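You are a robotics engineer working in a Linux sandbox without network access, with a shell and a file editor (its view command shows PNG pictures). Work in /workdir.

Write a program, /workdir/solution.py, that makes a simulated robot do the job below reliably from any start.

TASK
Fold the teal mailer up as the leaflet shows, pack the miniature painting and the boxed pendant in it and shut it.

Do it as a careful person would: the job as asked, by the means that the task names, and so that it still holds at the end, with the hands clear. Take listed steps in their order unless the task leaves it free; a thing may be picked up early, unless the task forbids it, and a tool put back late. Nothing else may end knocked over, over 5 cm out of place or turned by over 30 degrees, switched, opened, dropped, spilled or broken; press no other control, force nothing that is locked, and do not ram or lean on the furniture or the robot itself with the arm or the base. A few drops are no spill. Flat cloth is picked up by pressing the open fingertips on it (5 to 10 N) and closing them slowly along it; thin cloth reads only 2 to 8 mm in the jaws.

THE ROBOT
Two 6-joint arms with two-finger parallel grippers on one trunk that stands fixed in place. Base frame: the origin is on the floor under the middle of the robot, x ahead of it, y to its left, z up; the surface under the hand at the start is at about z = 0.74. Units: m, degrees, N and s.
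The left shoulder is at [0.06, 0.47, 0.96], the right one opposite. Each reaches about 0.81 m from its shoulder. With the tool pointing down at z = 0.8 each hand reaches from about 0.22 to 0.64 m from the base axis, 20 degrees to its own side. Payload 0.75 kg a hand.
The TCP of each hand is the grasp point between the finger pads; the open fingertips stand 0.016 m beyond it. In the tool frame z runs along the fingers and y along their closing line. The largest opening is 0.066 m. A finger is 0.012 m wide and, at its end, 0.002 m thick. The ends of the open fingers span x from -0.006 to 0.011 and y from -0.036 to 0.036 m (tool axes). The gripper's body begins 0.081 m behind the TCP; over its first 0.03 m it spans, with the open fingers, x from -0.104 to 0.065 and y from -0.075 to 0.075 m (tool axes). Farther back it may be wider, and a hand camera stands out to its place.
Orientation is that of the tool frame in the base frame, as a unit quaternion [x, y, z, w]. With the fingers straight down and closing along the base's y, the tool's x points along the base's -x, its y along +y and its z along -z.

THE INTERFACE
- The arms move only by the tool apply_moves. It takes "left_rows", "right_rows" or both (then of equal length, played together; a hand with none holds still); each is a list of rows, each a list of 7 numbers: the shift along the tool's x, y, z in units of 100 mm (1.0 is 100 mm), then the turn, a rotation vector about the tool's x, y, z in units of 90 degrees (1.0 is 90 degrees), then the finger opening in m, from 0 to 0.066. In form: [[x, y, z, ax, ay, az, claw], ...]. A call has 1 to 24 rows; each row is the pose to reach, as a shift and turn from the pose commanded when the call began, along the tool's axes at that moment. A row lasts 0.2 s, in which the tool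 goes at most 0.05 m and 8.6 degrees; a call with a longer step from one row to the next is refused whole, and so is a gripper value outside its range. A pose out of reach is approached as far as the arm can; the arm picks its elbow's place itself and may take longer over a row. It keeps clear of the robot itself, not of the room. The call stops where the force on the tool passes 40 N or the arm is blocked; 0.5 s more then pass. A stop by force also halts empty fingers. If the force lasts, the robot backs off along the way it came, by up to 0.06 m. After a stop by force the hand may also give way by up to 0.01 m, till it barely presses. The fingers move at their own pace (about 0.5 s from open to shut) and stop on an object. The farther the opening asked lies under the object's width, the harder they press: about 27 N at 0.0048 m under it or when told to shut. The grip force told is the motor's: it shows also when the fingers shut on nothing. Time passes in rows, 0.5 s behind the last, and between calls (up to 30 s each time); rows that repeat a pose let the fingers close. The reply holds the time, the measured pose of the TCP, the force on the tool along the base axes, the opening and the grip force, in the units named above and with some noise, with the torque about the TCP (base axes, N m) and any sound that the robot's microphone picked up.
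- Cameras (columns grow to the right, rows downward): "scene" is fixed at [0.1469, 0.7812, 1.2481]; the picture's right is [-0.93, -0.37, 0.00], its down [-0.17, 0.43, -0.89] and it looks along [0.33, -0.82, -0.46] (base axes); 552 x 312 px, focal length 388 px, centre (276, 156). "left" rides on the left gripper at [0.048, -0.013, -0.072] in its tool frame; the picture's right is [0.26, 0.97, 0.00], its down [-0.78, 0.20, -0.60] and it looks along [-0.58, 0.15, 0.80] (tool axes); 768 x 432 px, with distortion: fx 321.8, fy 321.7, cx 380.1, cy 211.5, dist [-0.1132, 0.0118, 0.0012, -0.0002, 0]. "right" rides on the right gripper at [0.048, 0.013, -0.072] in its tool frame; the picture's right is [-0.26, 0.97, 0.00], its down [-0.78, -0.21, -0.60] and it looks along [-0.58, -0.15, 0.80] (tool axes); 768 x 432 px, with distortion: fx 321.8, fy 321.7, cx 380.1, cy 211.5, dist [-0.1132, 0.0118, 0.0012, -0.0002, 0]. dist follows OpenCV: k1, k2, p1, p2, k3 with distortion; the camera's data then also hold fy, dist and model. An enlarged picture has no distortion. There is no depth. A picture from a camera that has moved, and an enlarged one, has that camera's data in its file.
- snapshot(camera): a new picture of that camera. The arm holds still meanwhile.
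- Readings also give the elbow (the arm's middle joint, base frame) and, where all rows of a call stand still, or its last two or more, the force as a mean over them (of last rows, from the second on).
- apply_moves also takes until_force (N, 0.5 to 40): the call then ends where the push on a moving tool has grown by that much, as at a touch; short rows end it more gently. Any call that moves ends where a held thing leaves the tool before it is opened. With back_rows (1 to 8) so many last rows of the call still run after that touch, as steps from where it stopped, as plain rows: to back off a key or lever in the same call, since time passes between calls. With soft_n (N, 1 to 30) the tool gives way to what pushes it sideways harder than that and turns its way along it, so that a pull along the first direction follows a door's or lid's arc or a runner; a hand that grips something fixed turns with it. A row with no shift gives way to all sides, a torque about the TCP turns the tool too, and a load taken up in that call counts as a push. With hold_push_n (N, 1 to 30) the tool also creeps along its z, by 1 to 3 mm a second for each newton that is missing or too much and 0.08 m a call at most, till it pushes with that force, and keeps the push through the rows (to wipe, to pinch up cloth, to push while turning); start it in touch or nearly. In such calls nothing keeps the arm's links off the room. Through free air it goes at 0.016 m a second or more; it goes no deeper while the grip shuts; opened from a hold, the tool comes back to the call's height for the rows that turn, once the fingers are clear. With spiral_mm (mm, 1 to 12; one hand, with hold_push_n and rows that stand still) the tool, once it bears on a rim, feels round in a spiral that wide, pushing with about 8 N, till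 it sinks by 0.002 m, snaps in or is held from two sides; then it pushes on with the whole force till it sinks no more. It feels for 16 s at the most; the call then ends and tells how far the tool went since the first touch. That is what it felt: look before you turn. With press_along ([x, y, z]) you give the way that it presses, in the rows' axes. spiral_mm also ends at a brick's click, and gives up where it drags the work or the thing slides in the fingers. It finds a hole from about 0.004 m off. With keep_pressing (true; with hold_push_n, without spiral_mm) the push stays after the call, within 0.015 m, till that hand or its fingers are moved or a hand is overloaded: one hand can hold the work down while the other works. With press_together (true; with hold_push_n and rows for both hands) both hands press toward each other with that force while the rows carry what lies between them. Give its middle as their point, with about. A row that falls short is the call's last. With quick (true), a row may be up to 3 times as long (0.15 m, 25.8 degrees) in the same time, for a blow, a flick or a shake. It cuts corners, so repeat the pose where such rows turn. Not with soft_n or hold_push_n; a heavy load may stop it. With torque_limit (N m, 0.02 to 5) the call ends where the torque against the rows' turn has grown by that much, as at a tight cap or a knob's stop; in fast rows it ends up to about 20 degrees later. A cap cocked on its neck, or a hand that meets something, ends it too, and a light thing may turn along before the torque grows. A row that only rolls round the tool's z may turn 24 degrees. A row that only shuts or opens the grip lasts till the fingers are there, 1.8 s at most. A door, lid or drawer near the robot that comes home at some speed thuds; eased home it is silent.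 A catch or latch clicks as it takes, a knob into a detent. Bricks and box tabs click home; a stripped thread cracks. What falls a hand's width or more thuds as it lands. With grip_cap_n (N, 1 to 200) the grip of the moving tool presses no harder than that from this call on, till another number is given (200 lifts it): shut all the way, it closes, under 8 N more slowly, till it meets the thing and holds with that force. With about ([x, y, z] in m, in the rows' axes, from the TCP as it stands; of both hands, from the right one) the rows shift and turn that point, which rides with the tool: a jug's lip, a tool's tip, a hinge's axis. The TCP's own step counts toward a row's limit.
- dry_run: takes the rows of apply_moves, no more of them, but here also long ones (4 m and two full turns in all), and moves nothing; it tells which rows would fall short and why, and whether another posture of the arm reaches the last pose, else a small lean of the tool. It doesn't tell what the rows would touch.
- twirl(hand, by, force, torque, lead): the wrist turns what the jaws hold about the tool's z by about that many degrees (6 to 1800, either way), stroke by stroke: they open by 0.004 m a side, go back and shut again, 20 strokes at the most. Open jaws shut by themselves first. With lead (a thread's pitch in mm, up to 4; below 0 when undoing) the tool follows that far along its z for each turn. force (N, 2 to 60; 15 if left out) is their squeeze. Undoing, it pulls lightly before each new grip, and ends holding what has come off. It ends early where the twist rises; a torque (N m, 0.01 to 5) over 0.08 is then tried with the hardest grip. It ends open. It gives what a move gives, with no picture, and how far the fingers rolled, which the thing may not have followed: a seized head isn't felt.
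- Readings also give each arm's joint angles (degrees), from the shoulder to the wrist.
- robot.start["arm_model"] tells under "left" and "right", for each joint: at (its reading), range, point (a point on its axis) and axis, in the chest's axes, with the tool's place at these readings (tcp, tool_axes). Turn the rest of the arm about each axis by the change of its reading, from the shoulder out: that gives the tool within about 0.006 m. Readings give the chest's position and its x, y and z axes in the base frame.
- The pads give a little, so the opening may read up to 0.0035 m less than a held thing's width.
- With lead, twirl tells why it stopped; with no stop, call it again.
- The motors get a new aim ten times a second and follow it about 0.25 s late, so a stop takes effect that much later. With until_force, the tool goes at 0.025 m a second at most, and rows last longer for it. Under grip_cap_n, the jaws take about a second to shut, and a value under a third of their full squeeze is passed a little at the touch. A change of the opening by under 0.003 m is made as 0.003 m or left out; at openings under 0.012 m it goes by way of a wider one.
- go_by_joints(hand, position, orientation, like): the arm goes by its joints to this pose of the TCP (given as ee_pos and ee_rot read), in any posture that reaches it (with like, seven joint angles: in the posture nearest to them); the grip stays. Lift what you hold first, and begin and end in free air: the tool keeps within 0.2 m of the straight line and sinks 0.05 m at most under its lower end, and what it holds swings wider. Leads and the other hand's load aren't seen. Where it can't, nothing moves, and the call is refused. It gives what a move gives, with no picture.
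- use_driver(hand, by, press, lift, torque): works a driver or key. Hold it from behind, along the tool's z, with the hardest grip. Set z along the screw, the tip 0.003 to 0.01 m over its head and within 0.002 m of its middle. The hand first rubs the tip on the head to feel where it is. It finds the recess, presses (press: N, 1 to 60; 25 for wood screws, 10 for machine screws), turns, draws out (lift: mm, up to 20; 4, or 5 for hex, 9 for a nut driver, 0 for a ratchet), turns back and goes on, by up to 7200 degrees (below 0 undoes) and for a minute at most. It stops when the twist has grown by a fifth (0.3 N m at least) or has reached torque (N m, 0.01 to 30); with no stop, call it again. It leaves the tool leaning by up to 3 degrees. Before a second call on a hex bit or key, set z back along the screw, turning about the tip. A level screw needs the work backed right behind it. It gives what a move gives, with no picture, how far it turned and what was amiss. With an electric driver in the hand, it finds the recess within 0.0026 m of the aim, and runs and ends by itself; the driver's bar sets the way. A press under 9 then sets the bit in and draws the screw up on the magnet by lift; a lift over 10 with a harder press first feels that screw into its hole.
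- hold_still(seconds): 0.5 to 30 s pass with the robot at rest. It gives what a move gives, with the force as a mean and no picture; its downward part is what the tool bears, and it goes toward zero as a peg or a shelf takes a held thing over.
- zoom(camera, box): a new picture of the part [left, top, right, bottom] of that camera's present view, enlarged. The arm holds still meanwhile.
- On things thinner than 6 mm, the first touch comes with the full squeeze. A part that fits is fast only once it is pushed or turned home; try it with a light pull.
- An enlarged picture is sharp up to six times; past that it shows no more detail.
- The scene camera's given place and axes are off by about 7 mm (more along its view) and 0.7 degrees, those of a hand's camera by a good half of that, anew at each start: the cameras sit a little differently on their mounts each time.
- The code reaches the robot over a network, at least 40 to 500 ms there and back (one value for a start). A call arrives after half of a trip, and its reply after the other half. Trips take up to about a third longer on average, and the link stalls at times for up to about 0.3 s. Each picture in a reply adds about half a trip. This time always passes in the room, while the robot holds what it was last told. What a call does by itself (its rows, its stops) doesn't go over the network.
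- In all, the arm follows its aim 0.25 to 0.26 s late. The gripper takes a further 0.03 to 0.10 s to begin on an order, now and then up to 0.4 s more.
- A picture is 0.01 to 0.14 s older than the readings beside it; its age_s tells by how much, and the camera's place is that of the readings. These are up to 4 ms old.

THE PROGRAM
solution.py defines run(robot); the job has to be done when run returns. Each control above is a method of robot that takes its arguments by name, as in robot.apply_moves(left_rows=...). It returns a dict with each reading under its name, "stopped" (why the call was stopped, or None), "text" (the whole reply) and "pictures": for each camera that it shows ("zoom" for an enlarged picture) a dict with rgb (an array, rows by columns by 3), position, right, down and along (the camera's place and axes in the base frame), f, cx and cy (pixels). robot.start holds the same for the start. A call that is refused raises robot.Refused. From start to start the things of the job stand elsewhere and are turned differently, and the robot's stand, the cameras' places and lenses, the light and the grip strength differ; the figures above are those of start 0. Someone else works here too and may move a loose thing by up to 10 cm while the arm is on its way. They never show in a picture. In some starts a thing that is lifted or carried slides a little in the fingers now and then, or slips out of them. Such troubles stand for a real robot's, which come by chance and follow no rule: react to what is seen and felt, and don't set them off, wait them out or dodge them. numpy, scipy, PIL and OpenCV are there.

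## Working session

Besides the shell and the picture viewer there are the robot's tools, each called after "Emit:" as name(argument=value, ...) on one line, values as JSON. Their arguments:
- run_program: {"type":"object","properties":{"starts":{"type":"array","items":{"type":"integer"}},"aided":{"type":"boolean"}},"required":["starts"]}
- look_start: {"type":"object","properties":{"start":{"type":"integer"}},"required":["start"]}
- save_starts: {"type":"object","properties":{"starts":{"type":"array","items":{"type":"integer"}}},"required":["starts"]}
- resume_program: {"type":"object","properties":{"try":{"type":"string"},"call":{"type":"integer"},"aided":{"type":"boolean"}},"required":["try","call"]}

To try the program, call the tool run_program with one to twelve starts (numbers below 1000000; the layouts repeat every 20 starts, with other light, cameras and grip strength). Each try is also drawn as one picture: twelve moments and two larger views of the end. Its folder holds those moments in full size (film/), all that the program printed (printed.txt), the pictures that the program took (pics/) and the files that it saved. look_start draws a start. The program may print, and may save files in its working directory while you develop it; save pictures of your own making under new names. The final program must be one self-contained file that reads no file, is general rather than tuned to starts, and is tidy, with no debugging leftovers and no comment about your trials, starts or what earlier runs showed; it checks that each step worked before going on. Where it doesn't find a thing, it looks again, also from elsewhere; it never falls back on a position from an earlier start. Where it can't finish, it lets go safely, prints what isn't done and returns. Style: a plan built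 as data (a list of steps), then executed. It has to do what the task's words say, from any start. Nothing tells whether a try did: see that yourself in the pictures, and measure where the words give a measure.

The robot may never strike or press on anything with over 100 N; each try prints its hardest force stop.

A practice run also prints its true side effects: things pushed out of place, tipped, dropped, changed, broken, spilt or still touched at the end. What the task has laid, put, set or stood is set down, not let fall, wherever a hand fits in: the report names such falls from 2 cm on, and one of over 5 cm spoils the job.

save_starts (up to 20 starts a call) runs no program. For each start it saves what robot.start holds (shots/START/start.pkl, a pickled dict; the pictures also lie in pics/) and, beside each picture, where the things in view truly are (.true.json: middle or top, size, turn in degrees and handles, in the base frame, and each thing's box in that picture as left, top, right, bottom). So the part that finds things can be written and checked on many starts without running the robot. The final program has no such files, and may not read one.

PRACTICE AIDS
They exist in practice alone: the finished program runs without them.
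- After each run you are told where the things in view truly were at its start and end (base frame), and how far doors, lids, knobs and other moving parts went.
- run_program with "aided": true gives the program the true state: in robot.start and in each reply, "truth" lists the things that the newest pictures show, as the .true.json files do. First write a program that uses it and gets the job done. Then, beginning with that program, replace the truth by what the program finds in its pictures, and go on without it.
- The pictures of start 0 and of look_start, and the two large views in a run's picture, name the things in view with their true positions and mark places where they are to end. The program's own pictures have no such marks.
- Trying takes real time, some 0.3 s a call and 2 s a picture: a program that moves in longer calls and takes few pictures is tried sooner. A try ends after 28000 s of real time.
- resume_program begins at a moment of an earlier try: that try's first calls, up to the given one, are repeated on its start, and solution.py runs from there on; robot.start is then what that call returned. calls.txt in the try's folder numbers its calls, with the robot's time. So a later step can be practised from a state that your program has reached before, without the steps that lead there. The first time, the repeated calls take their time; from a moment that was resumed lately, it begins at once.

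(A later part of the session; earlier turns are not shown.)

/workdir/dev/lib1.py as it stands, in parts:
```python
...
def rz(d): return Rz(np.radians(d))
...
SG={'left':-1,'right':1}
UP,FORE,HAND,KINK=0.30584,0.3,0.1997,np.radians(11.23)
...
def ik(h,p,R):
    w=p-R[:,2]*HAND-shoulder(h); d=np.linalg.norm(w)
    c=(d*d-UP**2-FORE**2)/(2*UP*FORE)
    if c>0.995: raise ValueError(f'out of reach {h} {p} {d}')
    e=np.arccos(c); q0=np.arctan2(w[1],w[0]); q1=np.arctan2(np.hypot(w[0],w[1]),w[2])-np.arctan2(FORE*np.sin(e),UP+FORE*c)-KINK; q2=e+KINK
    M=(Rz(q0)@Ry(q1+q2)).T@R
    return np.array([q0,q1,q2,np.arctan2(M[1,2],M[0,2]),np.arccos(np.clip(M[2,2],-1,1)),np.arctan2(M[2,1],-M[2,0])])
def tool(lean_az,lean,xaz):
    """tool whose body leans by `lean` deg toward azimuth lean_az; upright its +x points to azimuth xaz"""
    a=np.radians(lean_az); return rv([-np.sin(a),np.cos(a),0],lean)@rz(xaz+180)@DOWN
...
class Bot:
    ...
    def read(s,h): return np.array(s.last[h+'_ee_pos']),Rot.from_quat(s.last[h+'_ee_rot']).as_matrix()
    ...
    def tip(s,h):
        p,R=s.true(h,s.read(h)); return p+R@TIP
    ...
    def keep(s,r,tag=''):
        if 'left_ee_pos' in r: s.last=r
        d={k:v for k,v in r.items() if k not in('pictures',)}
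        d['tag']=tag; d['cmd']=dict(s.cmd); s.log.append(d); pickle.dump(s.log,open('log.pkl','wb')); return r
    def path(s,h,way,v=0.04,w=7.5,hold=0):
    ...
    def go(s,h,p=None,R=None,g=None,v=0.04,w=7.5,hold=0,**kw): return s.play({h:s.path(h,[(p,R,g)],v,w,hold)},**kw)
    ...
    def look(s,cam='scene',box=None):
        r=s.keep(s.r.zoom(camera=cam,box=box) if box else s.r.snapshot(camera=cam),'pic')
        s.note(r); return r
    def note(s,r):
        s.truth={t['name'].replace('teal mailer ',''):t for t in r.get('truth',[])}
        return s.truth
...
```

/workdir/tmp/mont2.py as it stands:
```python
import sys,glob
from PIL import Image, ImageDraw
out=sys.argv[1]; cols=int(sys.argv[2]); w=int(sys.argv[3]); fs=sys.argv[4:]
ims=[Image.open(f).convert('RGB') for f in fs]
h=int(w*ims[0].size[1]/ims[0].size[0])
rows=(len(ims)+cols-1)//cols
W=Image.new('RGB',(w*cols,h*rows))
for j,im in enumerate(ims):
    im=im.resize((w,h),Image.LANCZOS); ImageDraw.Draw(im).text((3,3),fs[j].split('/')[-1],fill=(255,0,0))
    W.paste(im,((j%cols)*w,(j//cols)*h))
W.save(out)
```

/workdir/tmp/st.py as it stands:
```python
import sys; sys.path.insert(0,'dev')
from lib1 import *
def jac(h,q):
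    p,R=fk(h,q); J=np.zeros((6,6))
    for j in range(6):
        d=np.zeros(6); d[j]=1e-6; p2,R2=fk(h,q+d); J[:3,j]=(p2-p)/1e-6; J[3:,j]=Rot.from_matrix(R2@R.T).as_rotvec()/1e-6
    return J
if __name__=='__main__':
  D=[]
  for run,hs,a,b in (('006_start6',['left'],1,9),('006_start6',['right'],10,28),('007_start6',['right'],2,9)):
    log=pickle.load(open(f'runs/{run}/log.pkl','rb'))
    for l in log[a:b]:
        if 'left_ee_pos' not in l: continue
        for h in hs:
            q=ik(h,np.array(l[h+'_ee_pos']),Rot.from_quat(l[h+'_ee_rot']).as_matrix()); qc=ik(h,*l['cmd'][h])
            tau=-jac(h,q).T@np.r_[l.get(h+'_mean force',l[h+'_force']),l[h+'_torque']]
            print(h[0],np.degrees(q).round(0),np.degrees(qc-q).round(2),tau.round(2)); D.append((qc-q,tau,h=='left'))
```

Emit:
resume_program(try="runs/010_start6", call=14, aided=true)

```text
start 6: the program ran to its end; ended at 67 s after 20 calls; force stops 0; side effects: mailer is still touched; picture: runs/011_start6/film.png
truly, at the start (base frame, m): teal mailer middle [0.35, -0.008, 0.741], turned -108.0 degrees; miniature painting middle [0.365, 0.304, 0.748], turned -84.0 degrees; teal mailer inside top [0.354, -0.009, 0.743], turned -108.0 degrees; boxed pendant middle [0.338, -0.267, 0.749], turned -91.0 degrees; teal mailer right wall top middle [0.303, -0.152, 0.741], turned to -0.0 degrees (shut 90.0, open 0.0); teal mailer right outer wall middle [0.314, -0.12, 0.741], turned to -0.0 degrees (shut 90.0, open 0.0); teal mailer right inner wall middle [0.293, -0.182, 0.741], turned to -0.0 degrees (shut 90.0, open 0.0); teal mailer right back ear middle [0.392, -0.135, 0.741], turned to 0.0 degrees (shut 90.0, open 0.0); teal mailer right front ear middle [0.241, -0.085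, 0.741], turned to -0.0 degrees (shut 90.0, open 0.0); teal mailer right lid wing middle [0.472, -0.152, 0.741], turned to 0.0 degrees (shut 90.0, open 0.0); teal mailer back wall middle [0.428, -0.034, 0.741], turned to -0.0 degrees (shut 90.0, open 0.0); teal mailer left front ear middle [0.308, 0.119, 0.741], turned to -0.0 degrees (shut 90.0, open 0.0); teal mailer front wall middle [0.274, 0.017, 0.741], turned to 0.0 degrees (shut 90.0, open 0.0); teal mailer left wall top middle [0.398, 0.135, 0.741], turned to -0.0 degrees (shut 90.0, open 0.0); teal mailer left inner wall middle [0.408, 0.165, 0.741], turned to -0.0 degrees (shut 90.0, open 0.0); teal mailer left outer wall middle [0.387, 0.104, 0.741], turned to -0.0 degrees (shut 90.0, open 0.0)
truly, at the end (base frame, m): teal mailer middle [0.357, -0.015, 0.741], turned -108.0 degrees; miniature painting middle [0.365, 0.304, 0.748], turned -84.0 degrees; teal mailer inside top [0.361, -0.016, 0.743], turned -108.0 degrees; boxed pendant middle [0.338, -0.267, 0.749], turned -91.0 degrees; teal mailer right inner wall middle [0.301, -0.189, 0.742], turned to -0.6 degrees (shut 90.0, open 0.0); teal mailer right wall top middle [0.311, -0.159, 0.742], turned to -0.4 degrees (shut 90.0, open 0.0); teal mailer back wall middle [0.434, -0.04, 0.741], turned to 0.0 degrees (shut 90.0, open 0.0); teal mailer right outer wall middle [0.321, -0.127, 0.742], turned to 0.8 degrees (shut 90.0, open 0.0); teal mailer left outer wall middle [0.393, 0.097, 0.742], turned to 0.0 degrees (shut 90.0, open 0.0); teal mailer left back ear middle [0.465, 0.063, 0.742], turned to 0.1 degrees (shut 90.0, open 0.0); teal mailer front wall middle [0.28, 0.01, 0.742], turned to 0.2 degrees (shut 90.0, open 0.0); teal mailer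 right back ear middle [0.4, -0.142, 0.742], turned to 0.1 degrees (shut 90.0, open 0.0); teal mailer left wall top middle [0.403, 0.129, 0.742], turned to -0.0 degrees (shut 90.0, open 0.0); teal mailer left front ear middle [0.314, 0.112, 0.742], turned to 0.0 degrees (shut 90.0, open 0.0); teal mailer right front ear middle [0.248, -0.093, 0.742], turned to -0.0 degrees (shut 90.0, open 0.0); teal mailer left inner wall middle [0.413, 0.159, 0.742], turned to -0.0 degrees (shut 90.0, open 0.0)
truly, parts that move: teal mailer right wall top turns from 90 (shut) to 0 (open) degrees: -0 at the start, -0.4 to 12 on the way, -0.4 at the end; teal mailer right outer wall turns from 90 (shut) to 0 (open) degrees: -0 at the start, -0 to 2.3 on the way, 0.8 at the end; teal mailer right inner wall turns from 90 (shut) to 0 (open) degrees: -0 at the start, -0.6 to 13.4 on the way, -0.6 at the end; teal mailer right back ear turns from 90 (shut) to 0 (open) degrees: 0 at the start, 0 to 0.1 on the way, 0.1 at the end; teal mailer right front ear turns from 90 (shut) to 0 (open) degrees: -0 at the start, -0 to -0 on the way, -0 at the end; teal mailer right lid wing turns from 90 (shut) to 0 (open) degrees: 0 at the start, 0 to 0 on the way, 0 at the end; teal mailer back wall turns from 90 (shut) to 0 (open) degrees: -0 at the start, -0 to -0 on the way, 0 at the end; teal mailer left front ear turns from 90 (shut) to 0 (open) degrees: -0 at the start, -0 to 0.1 on the way, 0 at the end
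 r 23.0 tip [207.1  23.6  20.2] F [ 6.4 -0.5 -5.9] [0.354, -0.014, 0.741] y-108.0 t0 riw=8 row=2 rwt=8
 r 24.2 tip [203.8  25.5  24.8] F [12.9 -1.5 -1. ] [0.355, -0.014, 0.741] y-108.0 t0 riw=13 rwt=12
 r 25.4 tip [177.8  23.4  36.8] F [ 3.9 -1.8  0.3] [0.356, -0.013, 0.741] y-108.0 t0 riw=-1 row=1
push r 27.0 tip [161.9  22.9  42.2] F [ 5.7 -3.1  1.3] [0.356, -0.014, 0.741] y-108.0 t0 riw=-1 row=1
rel  r 28.6 tip [211.   21.7  20. ] F [-6.3  3.7 -4.5] [0.356, -0.014, 0.741] y-108.0 t0 riw=-1 row=1
wait r 32.2 tip [211.2  21.6  20.3] F [-5.9  3.4 -4.4] [0.356, -0.014, 0.741] y-108.0 t0 riw=-1 row=1
push r 34.6 tip [146.3  23.7  42.4] F [ 6.3 -3.   1.5] [0.356, -0.014, 0.741] y-108.0 t0 riw=-1 row=1
rel  r 36.4 tip [209.3  21.9  19.8] F [-6.3  4.2 -4.7] [0.356, -0.014, 0.741] y-108.0 t0 riw=-1 row=1
wait r 40.1 tip [209.5  21.9  20.1] F [-6.   3.3 -4.2] [0.356, -0.014, 0.741] y-108.0 t0 riw=-1 row=1
push r 42.9 tip [132.9  24.1  42.1] F [ 6.3 -3.   1.4] [0.357, -0.014, 0.741] y-108.0 t0 riw=-1 row=1
rel  r 44.9 tip [210.8  22.7  20.5] F [-6.2  3.7 -5.1] [0.357, -0.014, 0.741] y-108.0 t0 riw=-1 row=1
wait r 48.5 tip [211.   22.6  20.7] F [-5.5  3.5 -4.6] [0.357, -0.014, 0.741] y-108.0 t0 riw=-1 row=1
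push r 51.5 tip [116.5  23.5  42.9] F [ 6.5 -2.4  1.1] [0.357, -0.015, 0.741] y-108.0 t0 riw=-1 row=1
rel  r 53.5 tip [211.1  22.6  19.4] F [-6.   3.7 -4.9] [0.357, -0.015, 0.741] y-108.0 t0 riw=-1 row=1
wait r 57.1 tip [211.3  22.5  19.7] F [-5.9  3.4 -4.4] [0.357, -0.015, 0.741] y-108.0 t0 riw=-1 row=1
push r 60.6 tip [102.4  23.2  43. ] F [ 7.1 -2.8  1.5] [0.357, -0.015, 0.741] y-108.0 t0 riw=-1 row=1
rel  r 62.8 tip [211.4  21.8  20.4] F [-6.3  3.5 -4.3] [0.357, -0.015, 0.741] y-108.0 t0 riw=-1 row=1
wait r 66.4 tip [211.5  21.9  20.7] F [-6.2  3.3 -4.4] [0.357, -0.015, 0.741] y-108.0 t0 riw=-1 row=1
```

```bash
cd /workdir; cat > dev/e8.py <<'E'
DQ6={'left':np.radians([1.27,0.25,-0.45,-2.35,1.64,1.58]),'right':np.radians([1.89,0.75,-0.62,-4.5,-0.49,0.68])}
C=np.array([0.354,-0.014,0.74]); YAW=-108.0
def M(x,y,z): return C+rz(YAW)@np.array([x,y,z])/1000
def inv(p): return (rz(YAW).T@(p-C)*1000).round(1)
def T(a,l,x): return tool(a+YAW,l,x+YAW)
def run(robot):
    b=Bot(robot,DQ6)
    def rep(h,tag=''):
        T_=b.note(b.log[-1]); a=[T_[n]['now'] for n in ('right outer wall','right wall top','right inner wall')]; c=np.radians(np.cumsum(a))
        e=np.array([88.3+np.cos(c)@[58.9,7,56.8],np.sin(c)@[58.9,7,56.8]])
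        print(tag,'tip',inv(b.tip(h)-o)[[0,2]],'edge',e.round(1),'F',(rz(YAW).T@b.last.get(h+'_mean force',b.last[h+'_force'])).round(0),a)
    for lean in (5,25,40):
        print('lean',lean)
        R=T(-30,lean,-120) if 0 else T(0,lean,-90)
        o=-R[:,1]*0.033*np.sign(-R[2,1])
        b.go('right',M(217,30,40)+o,R,g=0.066)
        b.go('right',M(217,30,-6)+o,hold=3); b.look('right'); 
        ax=list(map(float,R.T@rz(YAW)@[-1,0,0]))
        r=b.go('right',M(217,30,-5)+o,hold=8,hold_push_n=4,press_along=ax); rep('right')
        for z in (10,18,26,34):
            r=b.go('right',M(217,30,z)+o,v=0.003,hold=0,hold_push_n=4,press_along=ax); rep('right')
        b.look('right')
        b.cmd['right']=b.read('right')
        b.go('right',M(230,30,20)+o,hold=2); rep('right','released')
        b.keep(robot.hold_still(seconds=2)); rep('right','wait')
        b.cmd['right']=b.read('right')
E
cat dev/lib1.py dev/e8.py > solution.py
```

```text
(no output)
```

Emit:
resume_program(try="runs/006_start6", call=10, aided=true)

```text
start 6: the program ran to its end; ended at 58 s after 33 calls; force stops 0; side effects: mailer is still touched; picture: runs/012_start6/film.png
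truly, at the start (base frame, m): teal mailer middle [0.35, -0.008, 0.741], turned -108.0 degrees; miniature painting middle [0.365, 0.304, 0.748], turned -84.0 degrees; teal mailer inside top [0.354, -0.009, 0.743], turned -108.0 degrees; boxed pendant middle [0.338, -0.267, 0.749], turned -91.0 degrees; teal mailer right wall top middle [0.303, -0.152, 0.741], turned to -0.0 degrees (shut 90.0, open 0.0); teal mailer right outer wall middle [0.314, -0.12, 0.741], turned to -0.0 degrees (shut 90.0, open 0.0); teal mailer right inner wall middle [0.293, -0.182, 0.741], turned to -0.0 degrees (shut 90.0, open 0.0); teal mailer right back ear middle [0.392, -0.135, 0.741], turned to 0.0 degrees (shut 90.0, open 0.0); teal mailer right front ear middle [0.241, -0.085, 0.741], turned to -0.0 degrees (shut 90.0, open 0.0); teal mailer right lid wing middle [0.472, -0.152, 0.741], turned to 0.0 degrees (shut 90.0, open 0.0); teal mailer back wall middle [0.428, -0.034, 0.741], turned to -0.0 degrees (shut 90.0, open 0.0); teal mailer left front ear middle [0.308, 0.119, 0.741], turned to -0.0 degrees (shut 90.0, open 0.0); teal mailer front wall middle [0.274, 0.017, 0.741], turned to 0.0 degrees (shut 90.0, open 0.0); teal mailer left wall top middle [0.398, 0.135, 0.741], turned to -0.0 degrees (shut 90.0, open 0.0); teal mailer left inner wall middle [0.408, 0.165, 0.741], turned to -0.0 degrees (shut 90.0, open 0.0); teal mailer left outer wall middle [0.387, 0.104, 0.741], turned to -0.0 degrees (shut 90.0, open 0.0)
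truly, at the end (base frame, m): teal mailer middle [0.357, -0.015, 0.741], turned -107.0 degrees; miniature painting middle [0.365, 0.304, 0.748], turned -84.0 degrees; teal mailer inside top [0.361, -0.017, 0.743], turned -107.0 degrees; boxed pendant middle [0.34, -0.263, 0.749], turned -93.0 degrees; teal mailer right inner wall middle [0.302, -0.19, 0.742], turned to 0.2 degrees (shut 90.0, open 0.0); teal mailer back wall middle [0.434, -0.04, 0.741], turned to 0.0 degrees (shut 90.0, open 0.0); teal mailer left outer wall middle [0.392, 0.097, 0.742], turned to 0.2 degrees (shut 90.0, open 0.0); teal mailer right wall top middle [0.312, -0.159, 0.742], turned to -0.2 degrees (shut 90.0, open 0.0); teal mailer left back ear middle [0.465, 0.063, 0.742], turned to 0.0 degrees (shut 90.0, open 0.0); teal mailer front wall middle [0.28, 0.009, 0.742], turned to 0.1 degrees (shut 90.0, open 0.0); teal mailer right outer wall middle [0.322, -0.128, 0.742], turned to 0.0 degrees (shut 90.0, open 0.0); teal mailer left wall top middle [0.402, 0.129, 0.742], turned to -0.0 degrees (shut 90.0, open 0.0); teal mailer left front ear middle [0.313, 0.111, 0.742], turned to 0.0 degrees (shut 90.0, open 0.0); teal mailer right back ear middle [0.401, -0.142, 0.742], turned to 0.1 degrees (shut 90.0, open 0.0); teal mailer left inner wall middle [0.411, 0.159, 0.742], turned to -0.0 degrees (shut 90.0, open 0.0); teal mailer lid middle [0.51, -0.063, 0.742], turned to -0.0 degrees (shut 90.0, open 0.0)
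truly, parts that move: teal mailer right wall top turns from 90 (shut) to 0 (open) degrees: -0 at the start, -0.5 to 11.3 on the way, -0.2 at the end; teal mailer right outer wall turns from 90 (shut) to 0 (open) degrees: -0 at the start, -0 to 1.5 on the way, 0 at the end; teal mailer right inner wall turns from 90 (shut) to 0 (open) degrees: -0 at the start, -0.5 to 12.4 on the way, 0.2 at the end; teal mailer right back ear turns from 90 (shut) to 0 (open) degrees: 0 at the start, 0 to 0.1 on the way, 0.1 at the end; teal mailer right front ear turns from 90 (shut) to 0 (open) degrees: -0 at the start, -0 to -0 on the way, 0 at the end; teal mailer right lid wing turns from 90 (shut) to 0 (open) degrees: 0 at the start, 0 to 0 on the way, 0 at the end; teal mailer back wall turns from 90 (shut) to 0 (open) degrees: -0 at the start, -0 to -0 on the way, 0 at the end; teal mailer left front ear turns from 90 (shut) to 0 (open) degrees: -0 at the start, -0 to -0 on the way, 0 at the end
lean 5
 tip [212.6  -1. ] edge [211.   0.] F [ 9. -4.  8.] [0.0, -0.0, -0.0]
 tip [210.1   3.7] edge [210.9   4.1] F [ 4. -1. -5.] [1.5, 0.5, 0.3]
 tip [209.3   7.8] edge [210.6   8.8] F [10. -1. -6.] [1.5, 2.7, 2.6]
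 tip [207.6  14.7] edge [209.   15.8] F [ 8.  1. -6.] [-0.0, 7.5, 7.7]
 tip [203.5  23.1] edge [206.1  24.1] F [ 9. -0. -4.] [-0.0, 11.3, 12.3]
released tip [213.8  25.8] edge [211.    0.7] F [-7.  3. -4.] [0.8, -0.5, -0.5]
wait tip [214.  26.] edge [211.    0.7] F [-6.  3. -4.] [0.8, -0.5, -0.5]
lean 25
 tip [197.8   3.7] edge [211.  -0.] F [ 4. -3.  5.] [0.0, -0.2, 0.2]
 tip [188.4   9.1] edge [211.  -0.] F [ 1.  0. -6.] [0.0, -0.2, 0.2]
 tip [182.9  16.8] edge [211.  -0.] F [-1.  0. -5.] [0.0, -0.2, 0.2]
 tip [176.1  25.3] edge [211.  -0.] F [-0. -0. -6.] [0.0, -0.2, 0.2]
 tip [169.9  33. ] edge [211.  -0.] F [-0.  0. -6.] [0.0, -0.2, 0.2]
released tip [224.2  24.4] edge [211.  -0.] F [-5.  4. -4.] [0.0, -0.2, 0.2]
wait tip [224.4  24.5] edge [211.  -0.] F [-5.  4. -4.] [0.0, -0.2, 0.2]
lean 40
 tip [206.5  12.1] edge [211.  -0.] F [ 7. -8. 25.] [0.0, -0.2, 0.2]
 tip [207.4  11.7] edge [211.  -0.] F [ 2.  0. -1.] [0.0, -0.2, 0.2]
 tip [204.3  14.7] edge [211.  -0.] F [-1. -0. -6.] [0.0, -0.2, 0.2]
 tip [198.4  23.1] edge [211.  -0.] F [ 1. -1. -6.] [0.0, -0.2, 0.2]
 tip [191.7  31.2] edge [211.  -0.] F [ 0.  1. -6.] [0.0, -0.2, 0.2]
released tip [226.6  22.5] edge [211.  -0.] F [-4.  4. -6.] [0.0, -0.2, 0.2]
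wait tip [226.8  22.6] edge [211.  -0.] F [-3.  4. -6.] [0.0, -0.2, 0.2]
```

```bash
cd /workdir; cat > tmp/lag.py <<'E'
import sys; sys.path.insert(0,'dev'); sys.path.insert(0,'tmp')
from st import *
from scipy.optimize import least_squares
log=pickle.load(open('runs/008_start6/log.pkl','rb'))
st=pickle.load(open('shots/6/start.pkl','rb'))
def grav(q):
    a=np.sin(q[1]+KINK); b=np.sin(q[1]+q[2]); return a*0.7+b*0.3
for h in SG:
    q0=ik(h,np.array(st[h+'_ee_pos']),Rot.from_quat(st[h+'_ee_rot']).as_matrix())
    print(h,st[h+'_ee_rot'],st[h+'_ee_pos'])
    prev=ik(h,np.array(st[h+'_ee_pos']),Rot.from_quat(st[h+'_ee_rot']).as_matrix()); rows=[]
    pq=prev
    for i,l in enumerate(log[:25]):
        q=ik(h,np.array(l[h+'_ee_pos']),Rot.from_quat(l[h+'_ee_rot']).as_matrix()); qc=ik(h,*l['cmd'][h])
        rows.append(np.r_[np.degrees(qc-prev),np.degrees(qc-q),grav(q),np.sin(q[1]+q[2])]); prev=q
    rows=np.array(rows)
    for j in (1,2):
        o=np.argsort(rows[:,j]); print(j,[(round(a,1),round(b,2),round(g,2)) for a,b,g in rows[o][:,[j,6+j,12]].tolist()])
E
python3 tmp/lag.py
```

```text
left [0.001, 1.0, 0.005, -0.005] [0.312, 0.1659, 1.0626]
1 [(-38.1, -0.85, 0.39), (-18.5, -0.79, 0.51), (-8.4, -1.08, 0.69), (-6.2, -2.0, 0.85), (-6.0, -1.18, 0.56), (-3.3, -1.0, 0.66), (-3.0, -1.23, 0.72), (-2.2, -1.12, 0.65), (-2.0, -0.91, 0.62), (-1.8, -1.04, 0.64), (-0.6, -0.62, 0.74), (-0.4, -0.4, 0.74), (-0.1, 0.0, 0.65), (0.1, 0.01, 0.51), (0.2, 0.18, 0.51), (1.1, 0.2, 0.75), (1.3, 0.33, 0.66), (1.6, 0.33, 0.41), (2.4, 0.45, 0.44), (6.2, -0.28, 0.89), (10.1, 0.38, 0.74), (14.3, 0.31, 0.64), (18.6, 0.32, 0.76), (26.3, 0.16, 0.84), (27.0, 0.2, 0.75)]
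2 [(-56.2, -0.22, 0.84), (-27.8, -0.17, 0.64), (-26.5, -0.43, 0.76), (-14.3, -0.58, 0.74), (-8.2, 0.14, 0.89), (-3.2, -0.47, 0.44), (-2.9, -0.45, 0.41), (-1.5, -0.67, 0.65), (-0.3, -0.15, 0.75), (-0.2, 0.03, 0.66), (0.1, 0.02, 0.51), (0.8, 0.42, 0.74), (0.8, 0.6, 0.51), (0.9, 0.62, 0.74), (1.5, 0.21, 0.65), (2.7, 0.24, 0.62), (3.6, 0.32, 0.66), (4.6, 0.27, 0.64), (4.6, 0.36, 0.69), (6.5, 0.26, 0.72), (9.0, 1.06, 0.85), (9.4, 0.65, 0.56), (11.1, 0.54, 0.75), (27.1, 0.42, 0.51), (70.6, 0.44, 0.39)]
right [-0.002, 1.0, -0.005, -0.005] [0.3163, -0.1553, 1.0218]
1 [(-34.5, -0.46, 0.38), (-12.7, -0.83, 0.46), (-7.6, -1.03, 0.63), (-4.4, -1.09, 0.58), (-4.0, -1.56, 0.71), (-3.0, -0.56, 0.36), (-2.8, -0.79, 0.42), (-2.4, -0.79, 0.44), (-2.1, -1.83, 0.79), (-1.8, -0.53, 0.36), (-1.7, -1.08, 0.63), (-1.6, -0.42, 0.36), (-1.5, -1.2, 0.64), (-1.2, -0.89, 0.62), (-1.1, -1.07, 0.61), (-1.0, -0.54, 0.37), (1.1, 0.45, 0.38), (1.1, 0.33, 0.62), (1.6, 0.13, 0.8), (1.7, 0.1, 0.74), (4.7, 0.37, 0.65), (6.1, 0.21, 0.64), (21.2, 0.27, 0.61), (24.4, 0.08, 0.72), (24.9, -0.14, 0.78)]
2 [(-39.5, -0.13, 0.72), (-23.3, -0.2, 0.61), (-7.0, -0.27, 0.64), (-6.5, 0.3, 0.78), (-3.6, -0.61, 0.36), (-2.8, -0.29, 0.38), (-2.7, -0.08, 0.74), (-2.6, -0.19, 0.8), (-2.1, -0.19, 0.62), (-1.1, -0.45, 0.36), (-0.8, -0.58, 0.36), (-0.1, -0.09, 0.37), (0.2, 0.09, 0.44), (1.5, 0.45, 0.64), (1.6, 0.09, 0.42), (1.6, 0.3, 0.62), (2.1, 0.53, 0.65), (2.6, 0.39, 0.63), (2.9, 0.68, 0.61), (3.0, 1.0, 0.79), (5.7, 0.54, 0.58), (8.8, 0.8, 0.71), (12.4, 0.45, 0.63), (19.9, 0.26, 0.46), (52.6, 0.19, 0.38)]
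```

```bash
cd /workdir; cat > dev/lib2.py <<'E'
import numpy as np, time, pickle, os, sys
from scipy.spatial.transform import Rotation as Rot
np.set_printoptions(suppress=True, precision=4, linewidth=200)
def rv(ax,d):
    ax=np.array(ax,float); return Rot.from_rotvec(ax/np.linalg.norm(ax)*np.radians(d)).as_matrix()
def Rz(a): c,s=np.cos(a),np.sin(a); return np.array([[c,-s,0],[s,c,0],[0,0,1.]])
def Ry(a): c,s=np.cos(a),np.sin(a); return np.array([[c,0,s],[0,1.,0],[-s,0,c]])
def rz(d): return Rz(np.radians(d))
DOWN=np.array([[-1,0,0],[0,1,0],[0,0,-1.]])
SG={'left':-1,'right':1}
UP,FORE,HAND,KINK=0.30585,0.3,0.19973,np.radians(11.226)
def shoulder(h): return np.array([0.06,-0.47*SG[h],0.96])
def chain(h,q):
    s=shoulder(h); A=Rz(q[0]); e=s+A@Ry(q[1]+KINK)[:,2]*UP; B=A@Ry(q[1]+q[2]); w=e+B[:,2]*FORE
    C=B@Rz(q[3]); R=C@Ry(q[4])@Rz(q[5])
    return w+R[:,2]*HAND,R,np.array([s,s,e,w,w,w]),np.array([A[:,2],A[:,1],A[:,1],B[:,2],C[:,1],R[:,2]])
def fk(h,q): return chain(h,q)[:2]
def ik(h,p,R):
    w=p-R[:,2]*HAND-shoulder(h); d=np.linalg.norm(w)
    c=(d*d-UP**2-FORE**2)/(2*UP*FORE)
    if c>0.995: raise ValueError(f'out of reach {h} {p} {d}')
    e=np.arccos(c); q0=np.arctan2(w[1],w[0]); q1=np.arctan2(np.hypot(w[0],w[1]),w[2])-np.arctan2(FORE*np.sin(e),UP+FORE*c)-KINK; q2=e+KINK
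    M=(Rz(q0)@Ry(q1+q2)).T@R
    return np.array([q0,q1,q2,np.arctan2(M[1,2],M[0,2]),np.arccos(np.clip(M[2,2],-1,1)),np.arctan2(M[2,1],-M[2,0])])
def tool(lean_az,lean,xaz):
    """tool whose body leans by `lean` deg toward azimuth lean_az; upright its +x points to azimuth xaz"""
    a=np.radians(lean_az); return rv([-np.sin(a),np.cos(a),0],lean)@rz(xaz+180)@DOWN
TIP=np.array([0.0025,0,0.016])
KP=np.array([70,280,350,50,100,20.])
def lag(q,d):
    g=np.sin(q[1]+KINK)*0.7+np.sin(q[1]+q[2])*0.3
    hi=np.array([.2,np.interp(g,[.4,.65,.8,.9],[.45,.3,.12,-.25]),np.interp(g,[.4,.65,.85],[.4,.5,1.]),.25,.25,.3])
    lo=np.array([-.2,np.interp(g,[.37,.62,.71,.85],[-.52,-1.05,-1.4,-2.]),np.interp(g,[.4,.65,.8,.9],[-.5,-.35,-.15,.15]),-.25,-.3,-.3])
    return np.radians((hi+lo)/2+(hi-lo)/2*d)
class Bot:
    def __init__(s,robot,dq):
        s.r=robot; s.last=robot.start; s.cmd={}; s.g={}; s.log=[]; s.dq=dq; s.truth={}; s.dir={}; s.goal={}; s.F={}; s.fin={h:0 for h in SG}
        s.note(robot.start)
        if 'left_ee_pos' not in s.last: s.last=robot.hold_still(seconds=0.5)
        for h in SG:
            s.g[h]=float(np.clip(s.last[h+'_finger_gap'],0,0.066)); s.dir[h]=np.zeros(6); s.sync(h)
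        if os.path.exists('/workdir/state.pkl') and s.last['clock']>1:
            S=pickle.load(open('/workdir/state.pkl','rb'))
            for k in S: setattr(s,k,S[k])
    def q(s,h): return ik(h,np.array(s.last[h+'_ee_pos']),Rot.from_quat(s.last[h+'_ee_rot']).as_matrix())
    def sync(s,h,F=None):
        q=s.q(h); s.F[h]=np.zeros(3) if F is None else np.array(F,float); s.goal[h]=fk(h,q+s.dq[h]); s.cmd[h]=q+lag(q,s.dir[h])+s.give(h,q,s.F[h])
    def off(s,h): return TIP+[0,s.fin[h]*s.g[h]/2,0]
    def give(s,h,q,F):
        p,R,o,a=chain(h,q); return np.cross(a,p+R@s.off(h)-o)@F/KP
    def tip(s,h):
        p,R=fk(h,s.q(h)+s.dq[h]); return p+R@s.off(h)
    def aim(s,h):
        p,R=s.goal[h]; return p+R@s.off(h),R
    def keep(s,r,tag=''):
        if 'left_ee_pos' in r: s.last=r
        d={k:v for k,v in r.items() if k not in('pictures',)}
        d['tag']=tag; d['state']=pickle.loads(pickle.dumps({k:getattr(s,k) for k in('cmd','g','dir','goal','F','fin','dq')})); s.log.append(d); pickle.dump(s.log,open('log.pkl','wb')); s.note(r); return r
    def path(s,h,way,v=0.03,w=6,hold=0):
        (p0,R0),g0,F0=s.aim(h),s.g[h],s.F[h]; out=[]
        for wp in way:
            p,R,g,F=(list(wp)+[None]*3)[:4]
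            p=p0 if p is None else np.array(p,float); R=R0 if R is None else R; g=g0 if g is None else g; F=np.zeros(3) if F is None else np.array(F,float)
            d=Rot.from_matrix(R0.T@R).as_rotvec()
            n=max(1,int(np.ceil(max(np.linalg.norm(p-p0)/v,np.degrees(np.linalg.norm(d))/w))))
            out+=[(p0+(p-p0)*k/n,R0@Rot.from_rotvec(d*k/n).as_matrix(),g,F0+(F-F0)*k/n) for k in range(1,n+1)]
            p0,R0,g0,F0=p,R,g,F
        return out+[out[-1]]*hold
    def play(s,paths,free=True,**kw):
        n=max(len(p) for p in paths.values()); pts={}
        for h,P in paths.items():
            pts[h]=[]; q0=ik(h,*s.goal[h])-s.dq[h]; d=s.dir[h]
            for p,R,g,F in P+[P[-1]]*(n-len(P)):
                goal=(p-R@(TIP+[0,s.fin[h]*g/2,0]),R); q=ik(h,*goal)-s.dq[h]; d=np.clip(d+np.degrees(q-q0)/0.15,-1,1); q0=q
                pts[h].append((q+lag(q,d)+s.give(h,q,F),g,d,goal,F))
        for i in range(0,n,24):
            a={}
            for h in pts:
                c,A=fk(h,s.cmd[h]); a[h+'_rows']=[]
                for e in pts[h][i:i+24]:
                    p,R=fk(h,e[0]); a[h+'_rows'].append([float(x) for x in (*(A.T@(p-c)*10),*(Rot.from_matrix(A.T@R).as_rotvec()/(np.pi/2)),e[1])])
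            r=s.r.apply_moves(**a,**kw); s.last=r
            for h in pts: s.cmd[h],s.g[h],s.dir[h],s.goal[h],s.F[h]=pts[h][i:i+24][-1]
            extra=[x for x in r['text'].split('\n') if not x.startswith(('left_','right_','chest','clock')) and 'joints allow' not in x]
            if extra: print('NOTE',extra)
            bad=r['stopped'] or 'out of reach' in r['text']
            if bad:
                for h in pts: s.sync(h); s.cmd[h]=s.q(h)
            s.keep(r,'go '+' '.join(pts))
            if bad: break
        return r
    def learn(s,h,gain=0.7):
        q=s.q(h); s.cmd[h]=s.cmd[h]+gain*(q+lag(q,s.dir[h])-s.cmd[h])
    def go(s,h,p=None,R=None,g=None,F=None,v=0.03,w=6,hold=0,**kw): return s.play({h:s.path(h,[(p,R,g,F)],v,w,hold)},**kw)
    def free(s,h,*a,**k):
        r=s.go(h,*a,**k); s.learn(h); return r
    def via(s,h,way,v=0.03,w=6,hold=0,**kw): return s.play({h:s.path(h,way,v,w,hold)},**kw)
    def look(s,cam='scene',box=None):
        return s.keep(s.r.zoom(camera=cam,box=box) if box else s.r.snapshot(camera=cam),'pic')
    def note(s,r):
        s.truth={t['name'].replace('teal mailer ',''):t for t in r.get('truth',[])}
    def angles(s):
        T=s.truth; m=T.get('teal mailer',{})
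        return f"{m.get('centre')} y{m.get('yaw')} t{m.get('tilt')} "+' '.join(f"{''.join(w[0] for w in n.split())}={t['now']:.0f}" for n,t in sorted(T.items()) if 'now' in t and abs(t['now'])>1.5)
E
cat > dev/e9.py <<'E'
DQ6={'left':np.radians([1.27,0.25,-0.45,-2.35,1.64,1.58]),'right':np.radians([1.89,0.75,-0.62,-4.5,-0.49,0.68])}
C=np.array([0.35,-0.008,0.74]); YAW=-108.0
def M(x,y,z): return C+rz(YAW)@np.array([x,y,z])/1000
def V(*v): return rz(YAW)@np.array(v,float)
def inv(p): return (rz(YAW).T@(p-C)*1000).round(1)
def T(a,l,x): return tool(a+YAW,l,x+YAW)
def run(robot):
    b=Bot(robot,DQ6)
    def rep(h,tag=''):
        a=[b.truth.get(n,{}).get('now',0) for n in ('right outer wall','right wall top','right inner wall')]; c=np.radians(np.cumsum(a))
        e=np.array([88.3+np.cos(c)@[58.9,7,56.8],np.sin(c)@[58.9,7,56.8]])
        print(tag,'aim',inv(b.aim(h)[0]),'tip',inv(b.tip(h)),'edge',e.round(1),'F',(rz(YAW).T@b.last.get(h+'_mean force',b.last[h+'_force'])).round(0),a,b.truth['teal mailer']['centre'][:2])
    b.free('right',M(250,20,150),T(0,8,-90))
    b.free('left',M(-40,0,100),T(170,30,-90),g=0.0)
    b.free('left',M(-40,0,15)); rep('left')
    b.go('left',M(-40,0,3),v=0.005); rep('left')
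    b.go('left',F=[0,0,-15],hold=2); rep('left')
    b.fin['right']=-int(np.sign(b.aim('right')[1][2,1]))
    b.free('right',M(217,30,30)); rep('right')
    b.free('right',M(217,30,6)); rep('right')
    b.go('right',M(216,30,0),F=[0,0,-3]); rep('right')
    b.go('right',M(211,30,0),F=V(-3,0,-2),v=0.003); rep('right')
    b.go('right',M(211,30,0),F=V(-4,0,0)); rep('right')
    b.look('right')
    def arc(a,r): return M(151+r*np.cos(np.radians(a)),30,r*np.sin(np.radians(a)))
    for a in (10,20,30,40,50,60):
        b.go('right',arc(a,60),F=V(-4*np.cos(np.radians(a)),0,-4*np.sin(np.radians(a))),v=0.003); rep('right')
    b.look('right')
E
cat dev/lib2.py dev/e9.py > solution.py
```

```text
(no output)
```

Emit:
run_program(starts=[6], aided=true)

```text
start 6: the program ran to its end; ended at 22 s after 18 calls; force stops 0; side effects: mailer is still touched; picture: runs/013_start6/film.png
truly, at the start (base frame, m): teal mailer middle [0.35, -0.008, 0.741], turned -108.0 degrees; miniature painting middle [0.365, 0.304, 0.748], turned -84.0 degrees; teal mailer inside top [0.354, -0.009, 0.743], turned -108.0 degrees; boxed pendant middle [0.338, -0.267, 0.749], turned -91.0 degrees; teal mailer right wall top middle [0.303, -0.152, 0.741], turned to -0.0 degrees (shut 90.0, open 0.0); teal mailer right outer wall middle [0.314, -0.12, 0.741], turned to -0.0 degrees (shut 90.0, open 0.0); teal mailer right inner wall middle [0.293, -0.182, 0.741], turned to -0.0 degrees (shut 90.0, open 0.0); teal mailer right back ear middle [0.392, -0.135, 0.741], turned to 0.0 degrees (shut 90.0, open 0.0); teal mailer right front ear middle [0.241, -0.085, 0.741], turned to -0.0 degrees (shut 90.0, open 0.0); teal mailer right lid wing middle [0.472, -0.152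, 0.741], turned to 0.0 degrees (shut 90.0, open 0.0); teal mailer back wall middle [0.428, -0.034, 0.741], turned to -0.0 degrees (shut 90.0, open 0.0); teal mailer left front ear middle [0.308, 0.119, 0.741], turned to -0.0 degrees (shut 90.0, open 0.0); teal mailer front wall middle [0.274, 0.017, 0.741], turned to 0.0 degrees (shut 90.0, open 0.0); teal mailer left wall top middle [0.398, 0.135, 0.741], turned to -0.0 degrees (shut 90.0, open 0.0); teal mailer left inner wall middle [0.408, 0.165, 0.741], turned to -0.0 degrees (shut 90.0, open 0.0); teal mailer left outer wall middle [0.387, 0.104, 0.741], turned to -0.0 degrees (shut 90.0, open 0.0)
truly, at the end (base frame, m): teal mailer middle [0.351, -0.009, 0.741], turned -108.0 degrees; miniature painting middle [0.365, 0.304, 0.748], turned -84.0 degrees; teal mailer inside top [0.355, -0.01, 0.743], turned -108.0 degrees; boxed pendant middle [0.338, -0.267, 0.749], turned -91.0 degrees; teal mailer left outer wall middle [0.388, 0.103, 0.741], turned to 0.0 degrees (shut 90.0, open 0.0); teal mailer right wall top middle [0.304, -0.152, 0.742], turned to -0.8 degrees (shut 90.0, open 0.0); teal mailer right inner wall middle [0.294, -0.182, 0.742], turned to -0.7 degrees (shut 90.0, open 0.0); teal mailer right outer wall middle [0.314, -0.121, 0.742], turned to 0.9 degrees (shut 90.0, open 0.0); teal mailer back wall middle [0.428, -0.034, 0.741], turned to 0.0 degrees (shut 90.0, open 0.0); teal mailer right back ear middle [0.393, -0.136, 0.742], turned to 0.0 degrees (shut 90.0, open 0.0); teal mailer front wall middle [0.275, 0.016, 0.742], turned to 0.0 degrees (shut 90.0, open 0.0); teal mailer left back ear middle [0.46, 0.069, 0.741], turned to 0.0 degrees (shut 90.0, open 0.0); teal mailer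 left front ear middle [0.309, 0.118, 0.742], turned to 0.0 degrees (shut 90.0, open 0.0); teal mailer left wall top middle [0.398, 0.135, 0.742], turned to -0.0 degrees (shut 90.0, open 0.0); teal mailer left inner wall middle [0.408, 0.165, 0.742], turned to -0.0 degrees (shut 90.0, open 0.0); teal mailer right front ear middle [0.242, -0.086, 0.742], turned to 0.0 degrees (shut 90.0, open 0.0)
truly, parts that move: teal mailer right wall top turns from 90 (shut) to 0 (open) degrees: -0 at the start, -0.8 to 13.3 on the way, -0.8 at the end; teal mailer right outer wall turns from 90 (shut) to 0 (open) degrees: -0 at the start, -0 to 5.5 on the way, 0.9 at the end; teal mailer right inner wall turns from 90 (shut) to 0 (open) degrees: -0 at the start, -0.7 to 13.1 on the way, -0.7 at the end; teal mailer right back ear turns from 90 (shut) to 0 (open) degrees: 0 at the start, 0 to 0 on the way, 0 at the end; teal mailer right front ear turns from 90 (shut) to 0 (open) degrees: -0 at the start, -0 to -0 on the way, 0 at the end; teal mailer right lid wing turns from 90 (shut) to 0 (open) degrees: 0 at the start, 0 to 0 on the way, 0 at the end; teal mailer back wall turns from 90 (shut) to 0 (open) degrees: -0 at the start, -0 to -0 on the way, 0 at the end; teal mailer left front ear turns from 90 (shut) to 0 (open) degrees: -0 at the start, -0 to -0 on the way, 0 at the end
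 aim [-40.  -0.  15.] tip [-39.6   0.3  17.7] edge [211.   0.] F [1. 2. 4.] [-0.0, 0, -0.0] [0.35, -0.008]
 aim [-40.  -0.   3.] tip [-40.2  -0.5   3.3] edge [211.   0.] F [-5. -8.  5.] [0.0, 0, 0] [0.351, -0.008]
 aim [-40.  -0.   3.] tip [-39.9   0.1   2.7] edge [211.   0.] F [-3. -5. 18.] [0.0, 0, 0] [0.351, -0.009]
 aim [217.  30.  30.] tip [214.8  26.8  32.4] edge [211.   0.] F [ 4. -3.  2.] [0.0, -0.0, -0.0] [0.351, -0.009]
 aim [217.  30.   6.] tip [217.6  28.    6.2] edge [211.   0.] F [-2.  1.  3.] [0.0, -0.0, -0.0] [0.351, -0.009]
 aim [216.  30.   0.] tip [218.4  27.8  -0.7] edge [211.   0.] F [ 9. -5.  9.] [0.0, -0.0, -0.0] [0.351, -0.009]
 aim [211.  30.   0.] tip [210.4  29.5   0.2] edge [211.   0.] F [ 6. -2.  4.] [0.0, -0.0, -0.0] [0.351, -0.009]
 aim [211.  30.   0.] tip [210.3  29.5   0.1] edge [211.   0.] F [ 8. -3.  2.] [0.0, -0.0, -0.0] [0.351, -0.009]
 aim [210.1  30.   10.4] tip [209.6  29.5   8.4] edge [210.7   8.4] F [ 3.  1. -8.] [2.6, 1.5, 1.2] [0.351, -0.009]
 aim [207.4  30.   20.5] tip [208.8  29.8  18.2] edge [209.5  18. ] F [ 3. -0. -7.] [5.0, 3.7, 3.3] [0.351, -0.009]
 aim [203.  30.  30.] tip [206.7  29.8  25.8] edge [207.4  25.7] F [ 5. -1. -6.] [5.5, 7.0, 6.6] [0.351, -0.009]
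 aim [197.   30.   38.6] tip [202.3  30.3  34.1] edge [203.1  33.7] F [ 5. -1. -5.] [3.4, 13.3, 13.1] [0.351, -0.009]
 aim [189.6  30.   46. ] tip [188.6  30.4  43.9] edge [211.    0.3] F [-0. -0. -6.] [0.9, -0.8, -0.7] [0.351, -0.009]
 aim [181.  30.  52.] tip [180.5  30.3  50.6] edge [211.    0.3] F [ 6. -4.  2.] [0.9, -0.8, -0.7] [0.351, -0.009]
```

```bash
cd /workdir; cat > dev/st.sh <<'E'
#!/bin/bash
# usage: st.sh run call -> state.pkl with the controller state after that call
python3 - "$1" "$2" <<'P'
import sys,pickle
log=pickle.load(open(f'/workdir/runs/{sys.argv[1]}/log.pkl','rb')); n=len(open(f'/workdir/runs/{sys.argv[1]}/calls.txt').read().strip().split('\n'))
e=log[int(sys.argv[2])-1-(n-len(log))]; pickle.dump(e['state'],open('/workdir/state.pkl','wb')); print(n,len(log),e['tag'],e.get('clock'))
P
E
chmod +x dev/st.sh; dev/st.sh 013_start6 11; python3 - <<'E'
s=open('/workdir/dev/e9.py').read()
a=s.index("    b.free('right',M(250"); 
s=s[:a]+'''    def arc(a,r): return M(151+r*np.cos(np.radians(a)),30,r*np.sin(np.radians(a)))
    print(b.fin)
    z=[[180,80,308,152],[450,80,578,152]][0]
    b.look('right'); b.look('right',z)
    for a in (10,20,30,35,40,43):
        b.go('right',arc(a,60),F=V(-4*np.cos(np.radians(a)),0,-4*np.sin(np.radians(a))),v=0.003); rep('right'); b.look('right',[200,130,328,202])
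'''
open('/workdir/dev/e10.py','w').write(s)
E
cat dev/lib2.py dev/e10.py > solution.py;  python3 tmp/mont2.py tmp/a.png 1 768 $(ls runs/013_start6/pics/*right.png | tail -2|head -1)
```

```text
18 18 pic None
```

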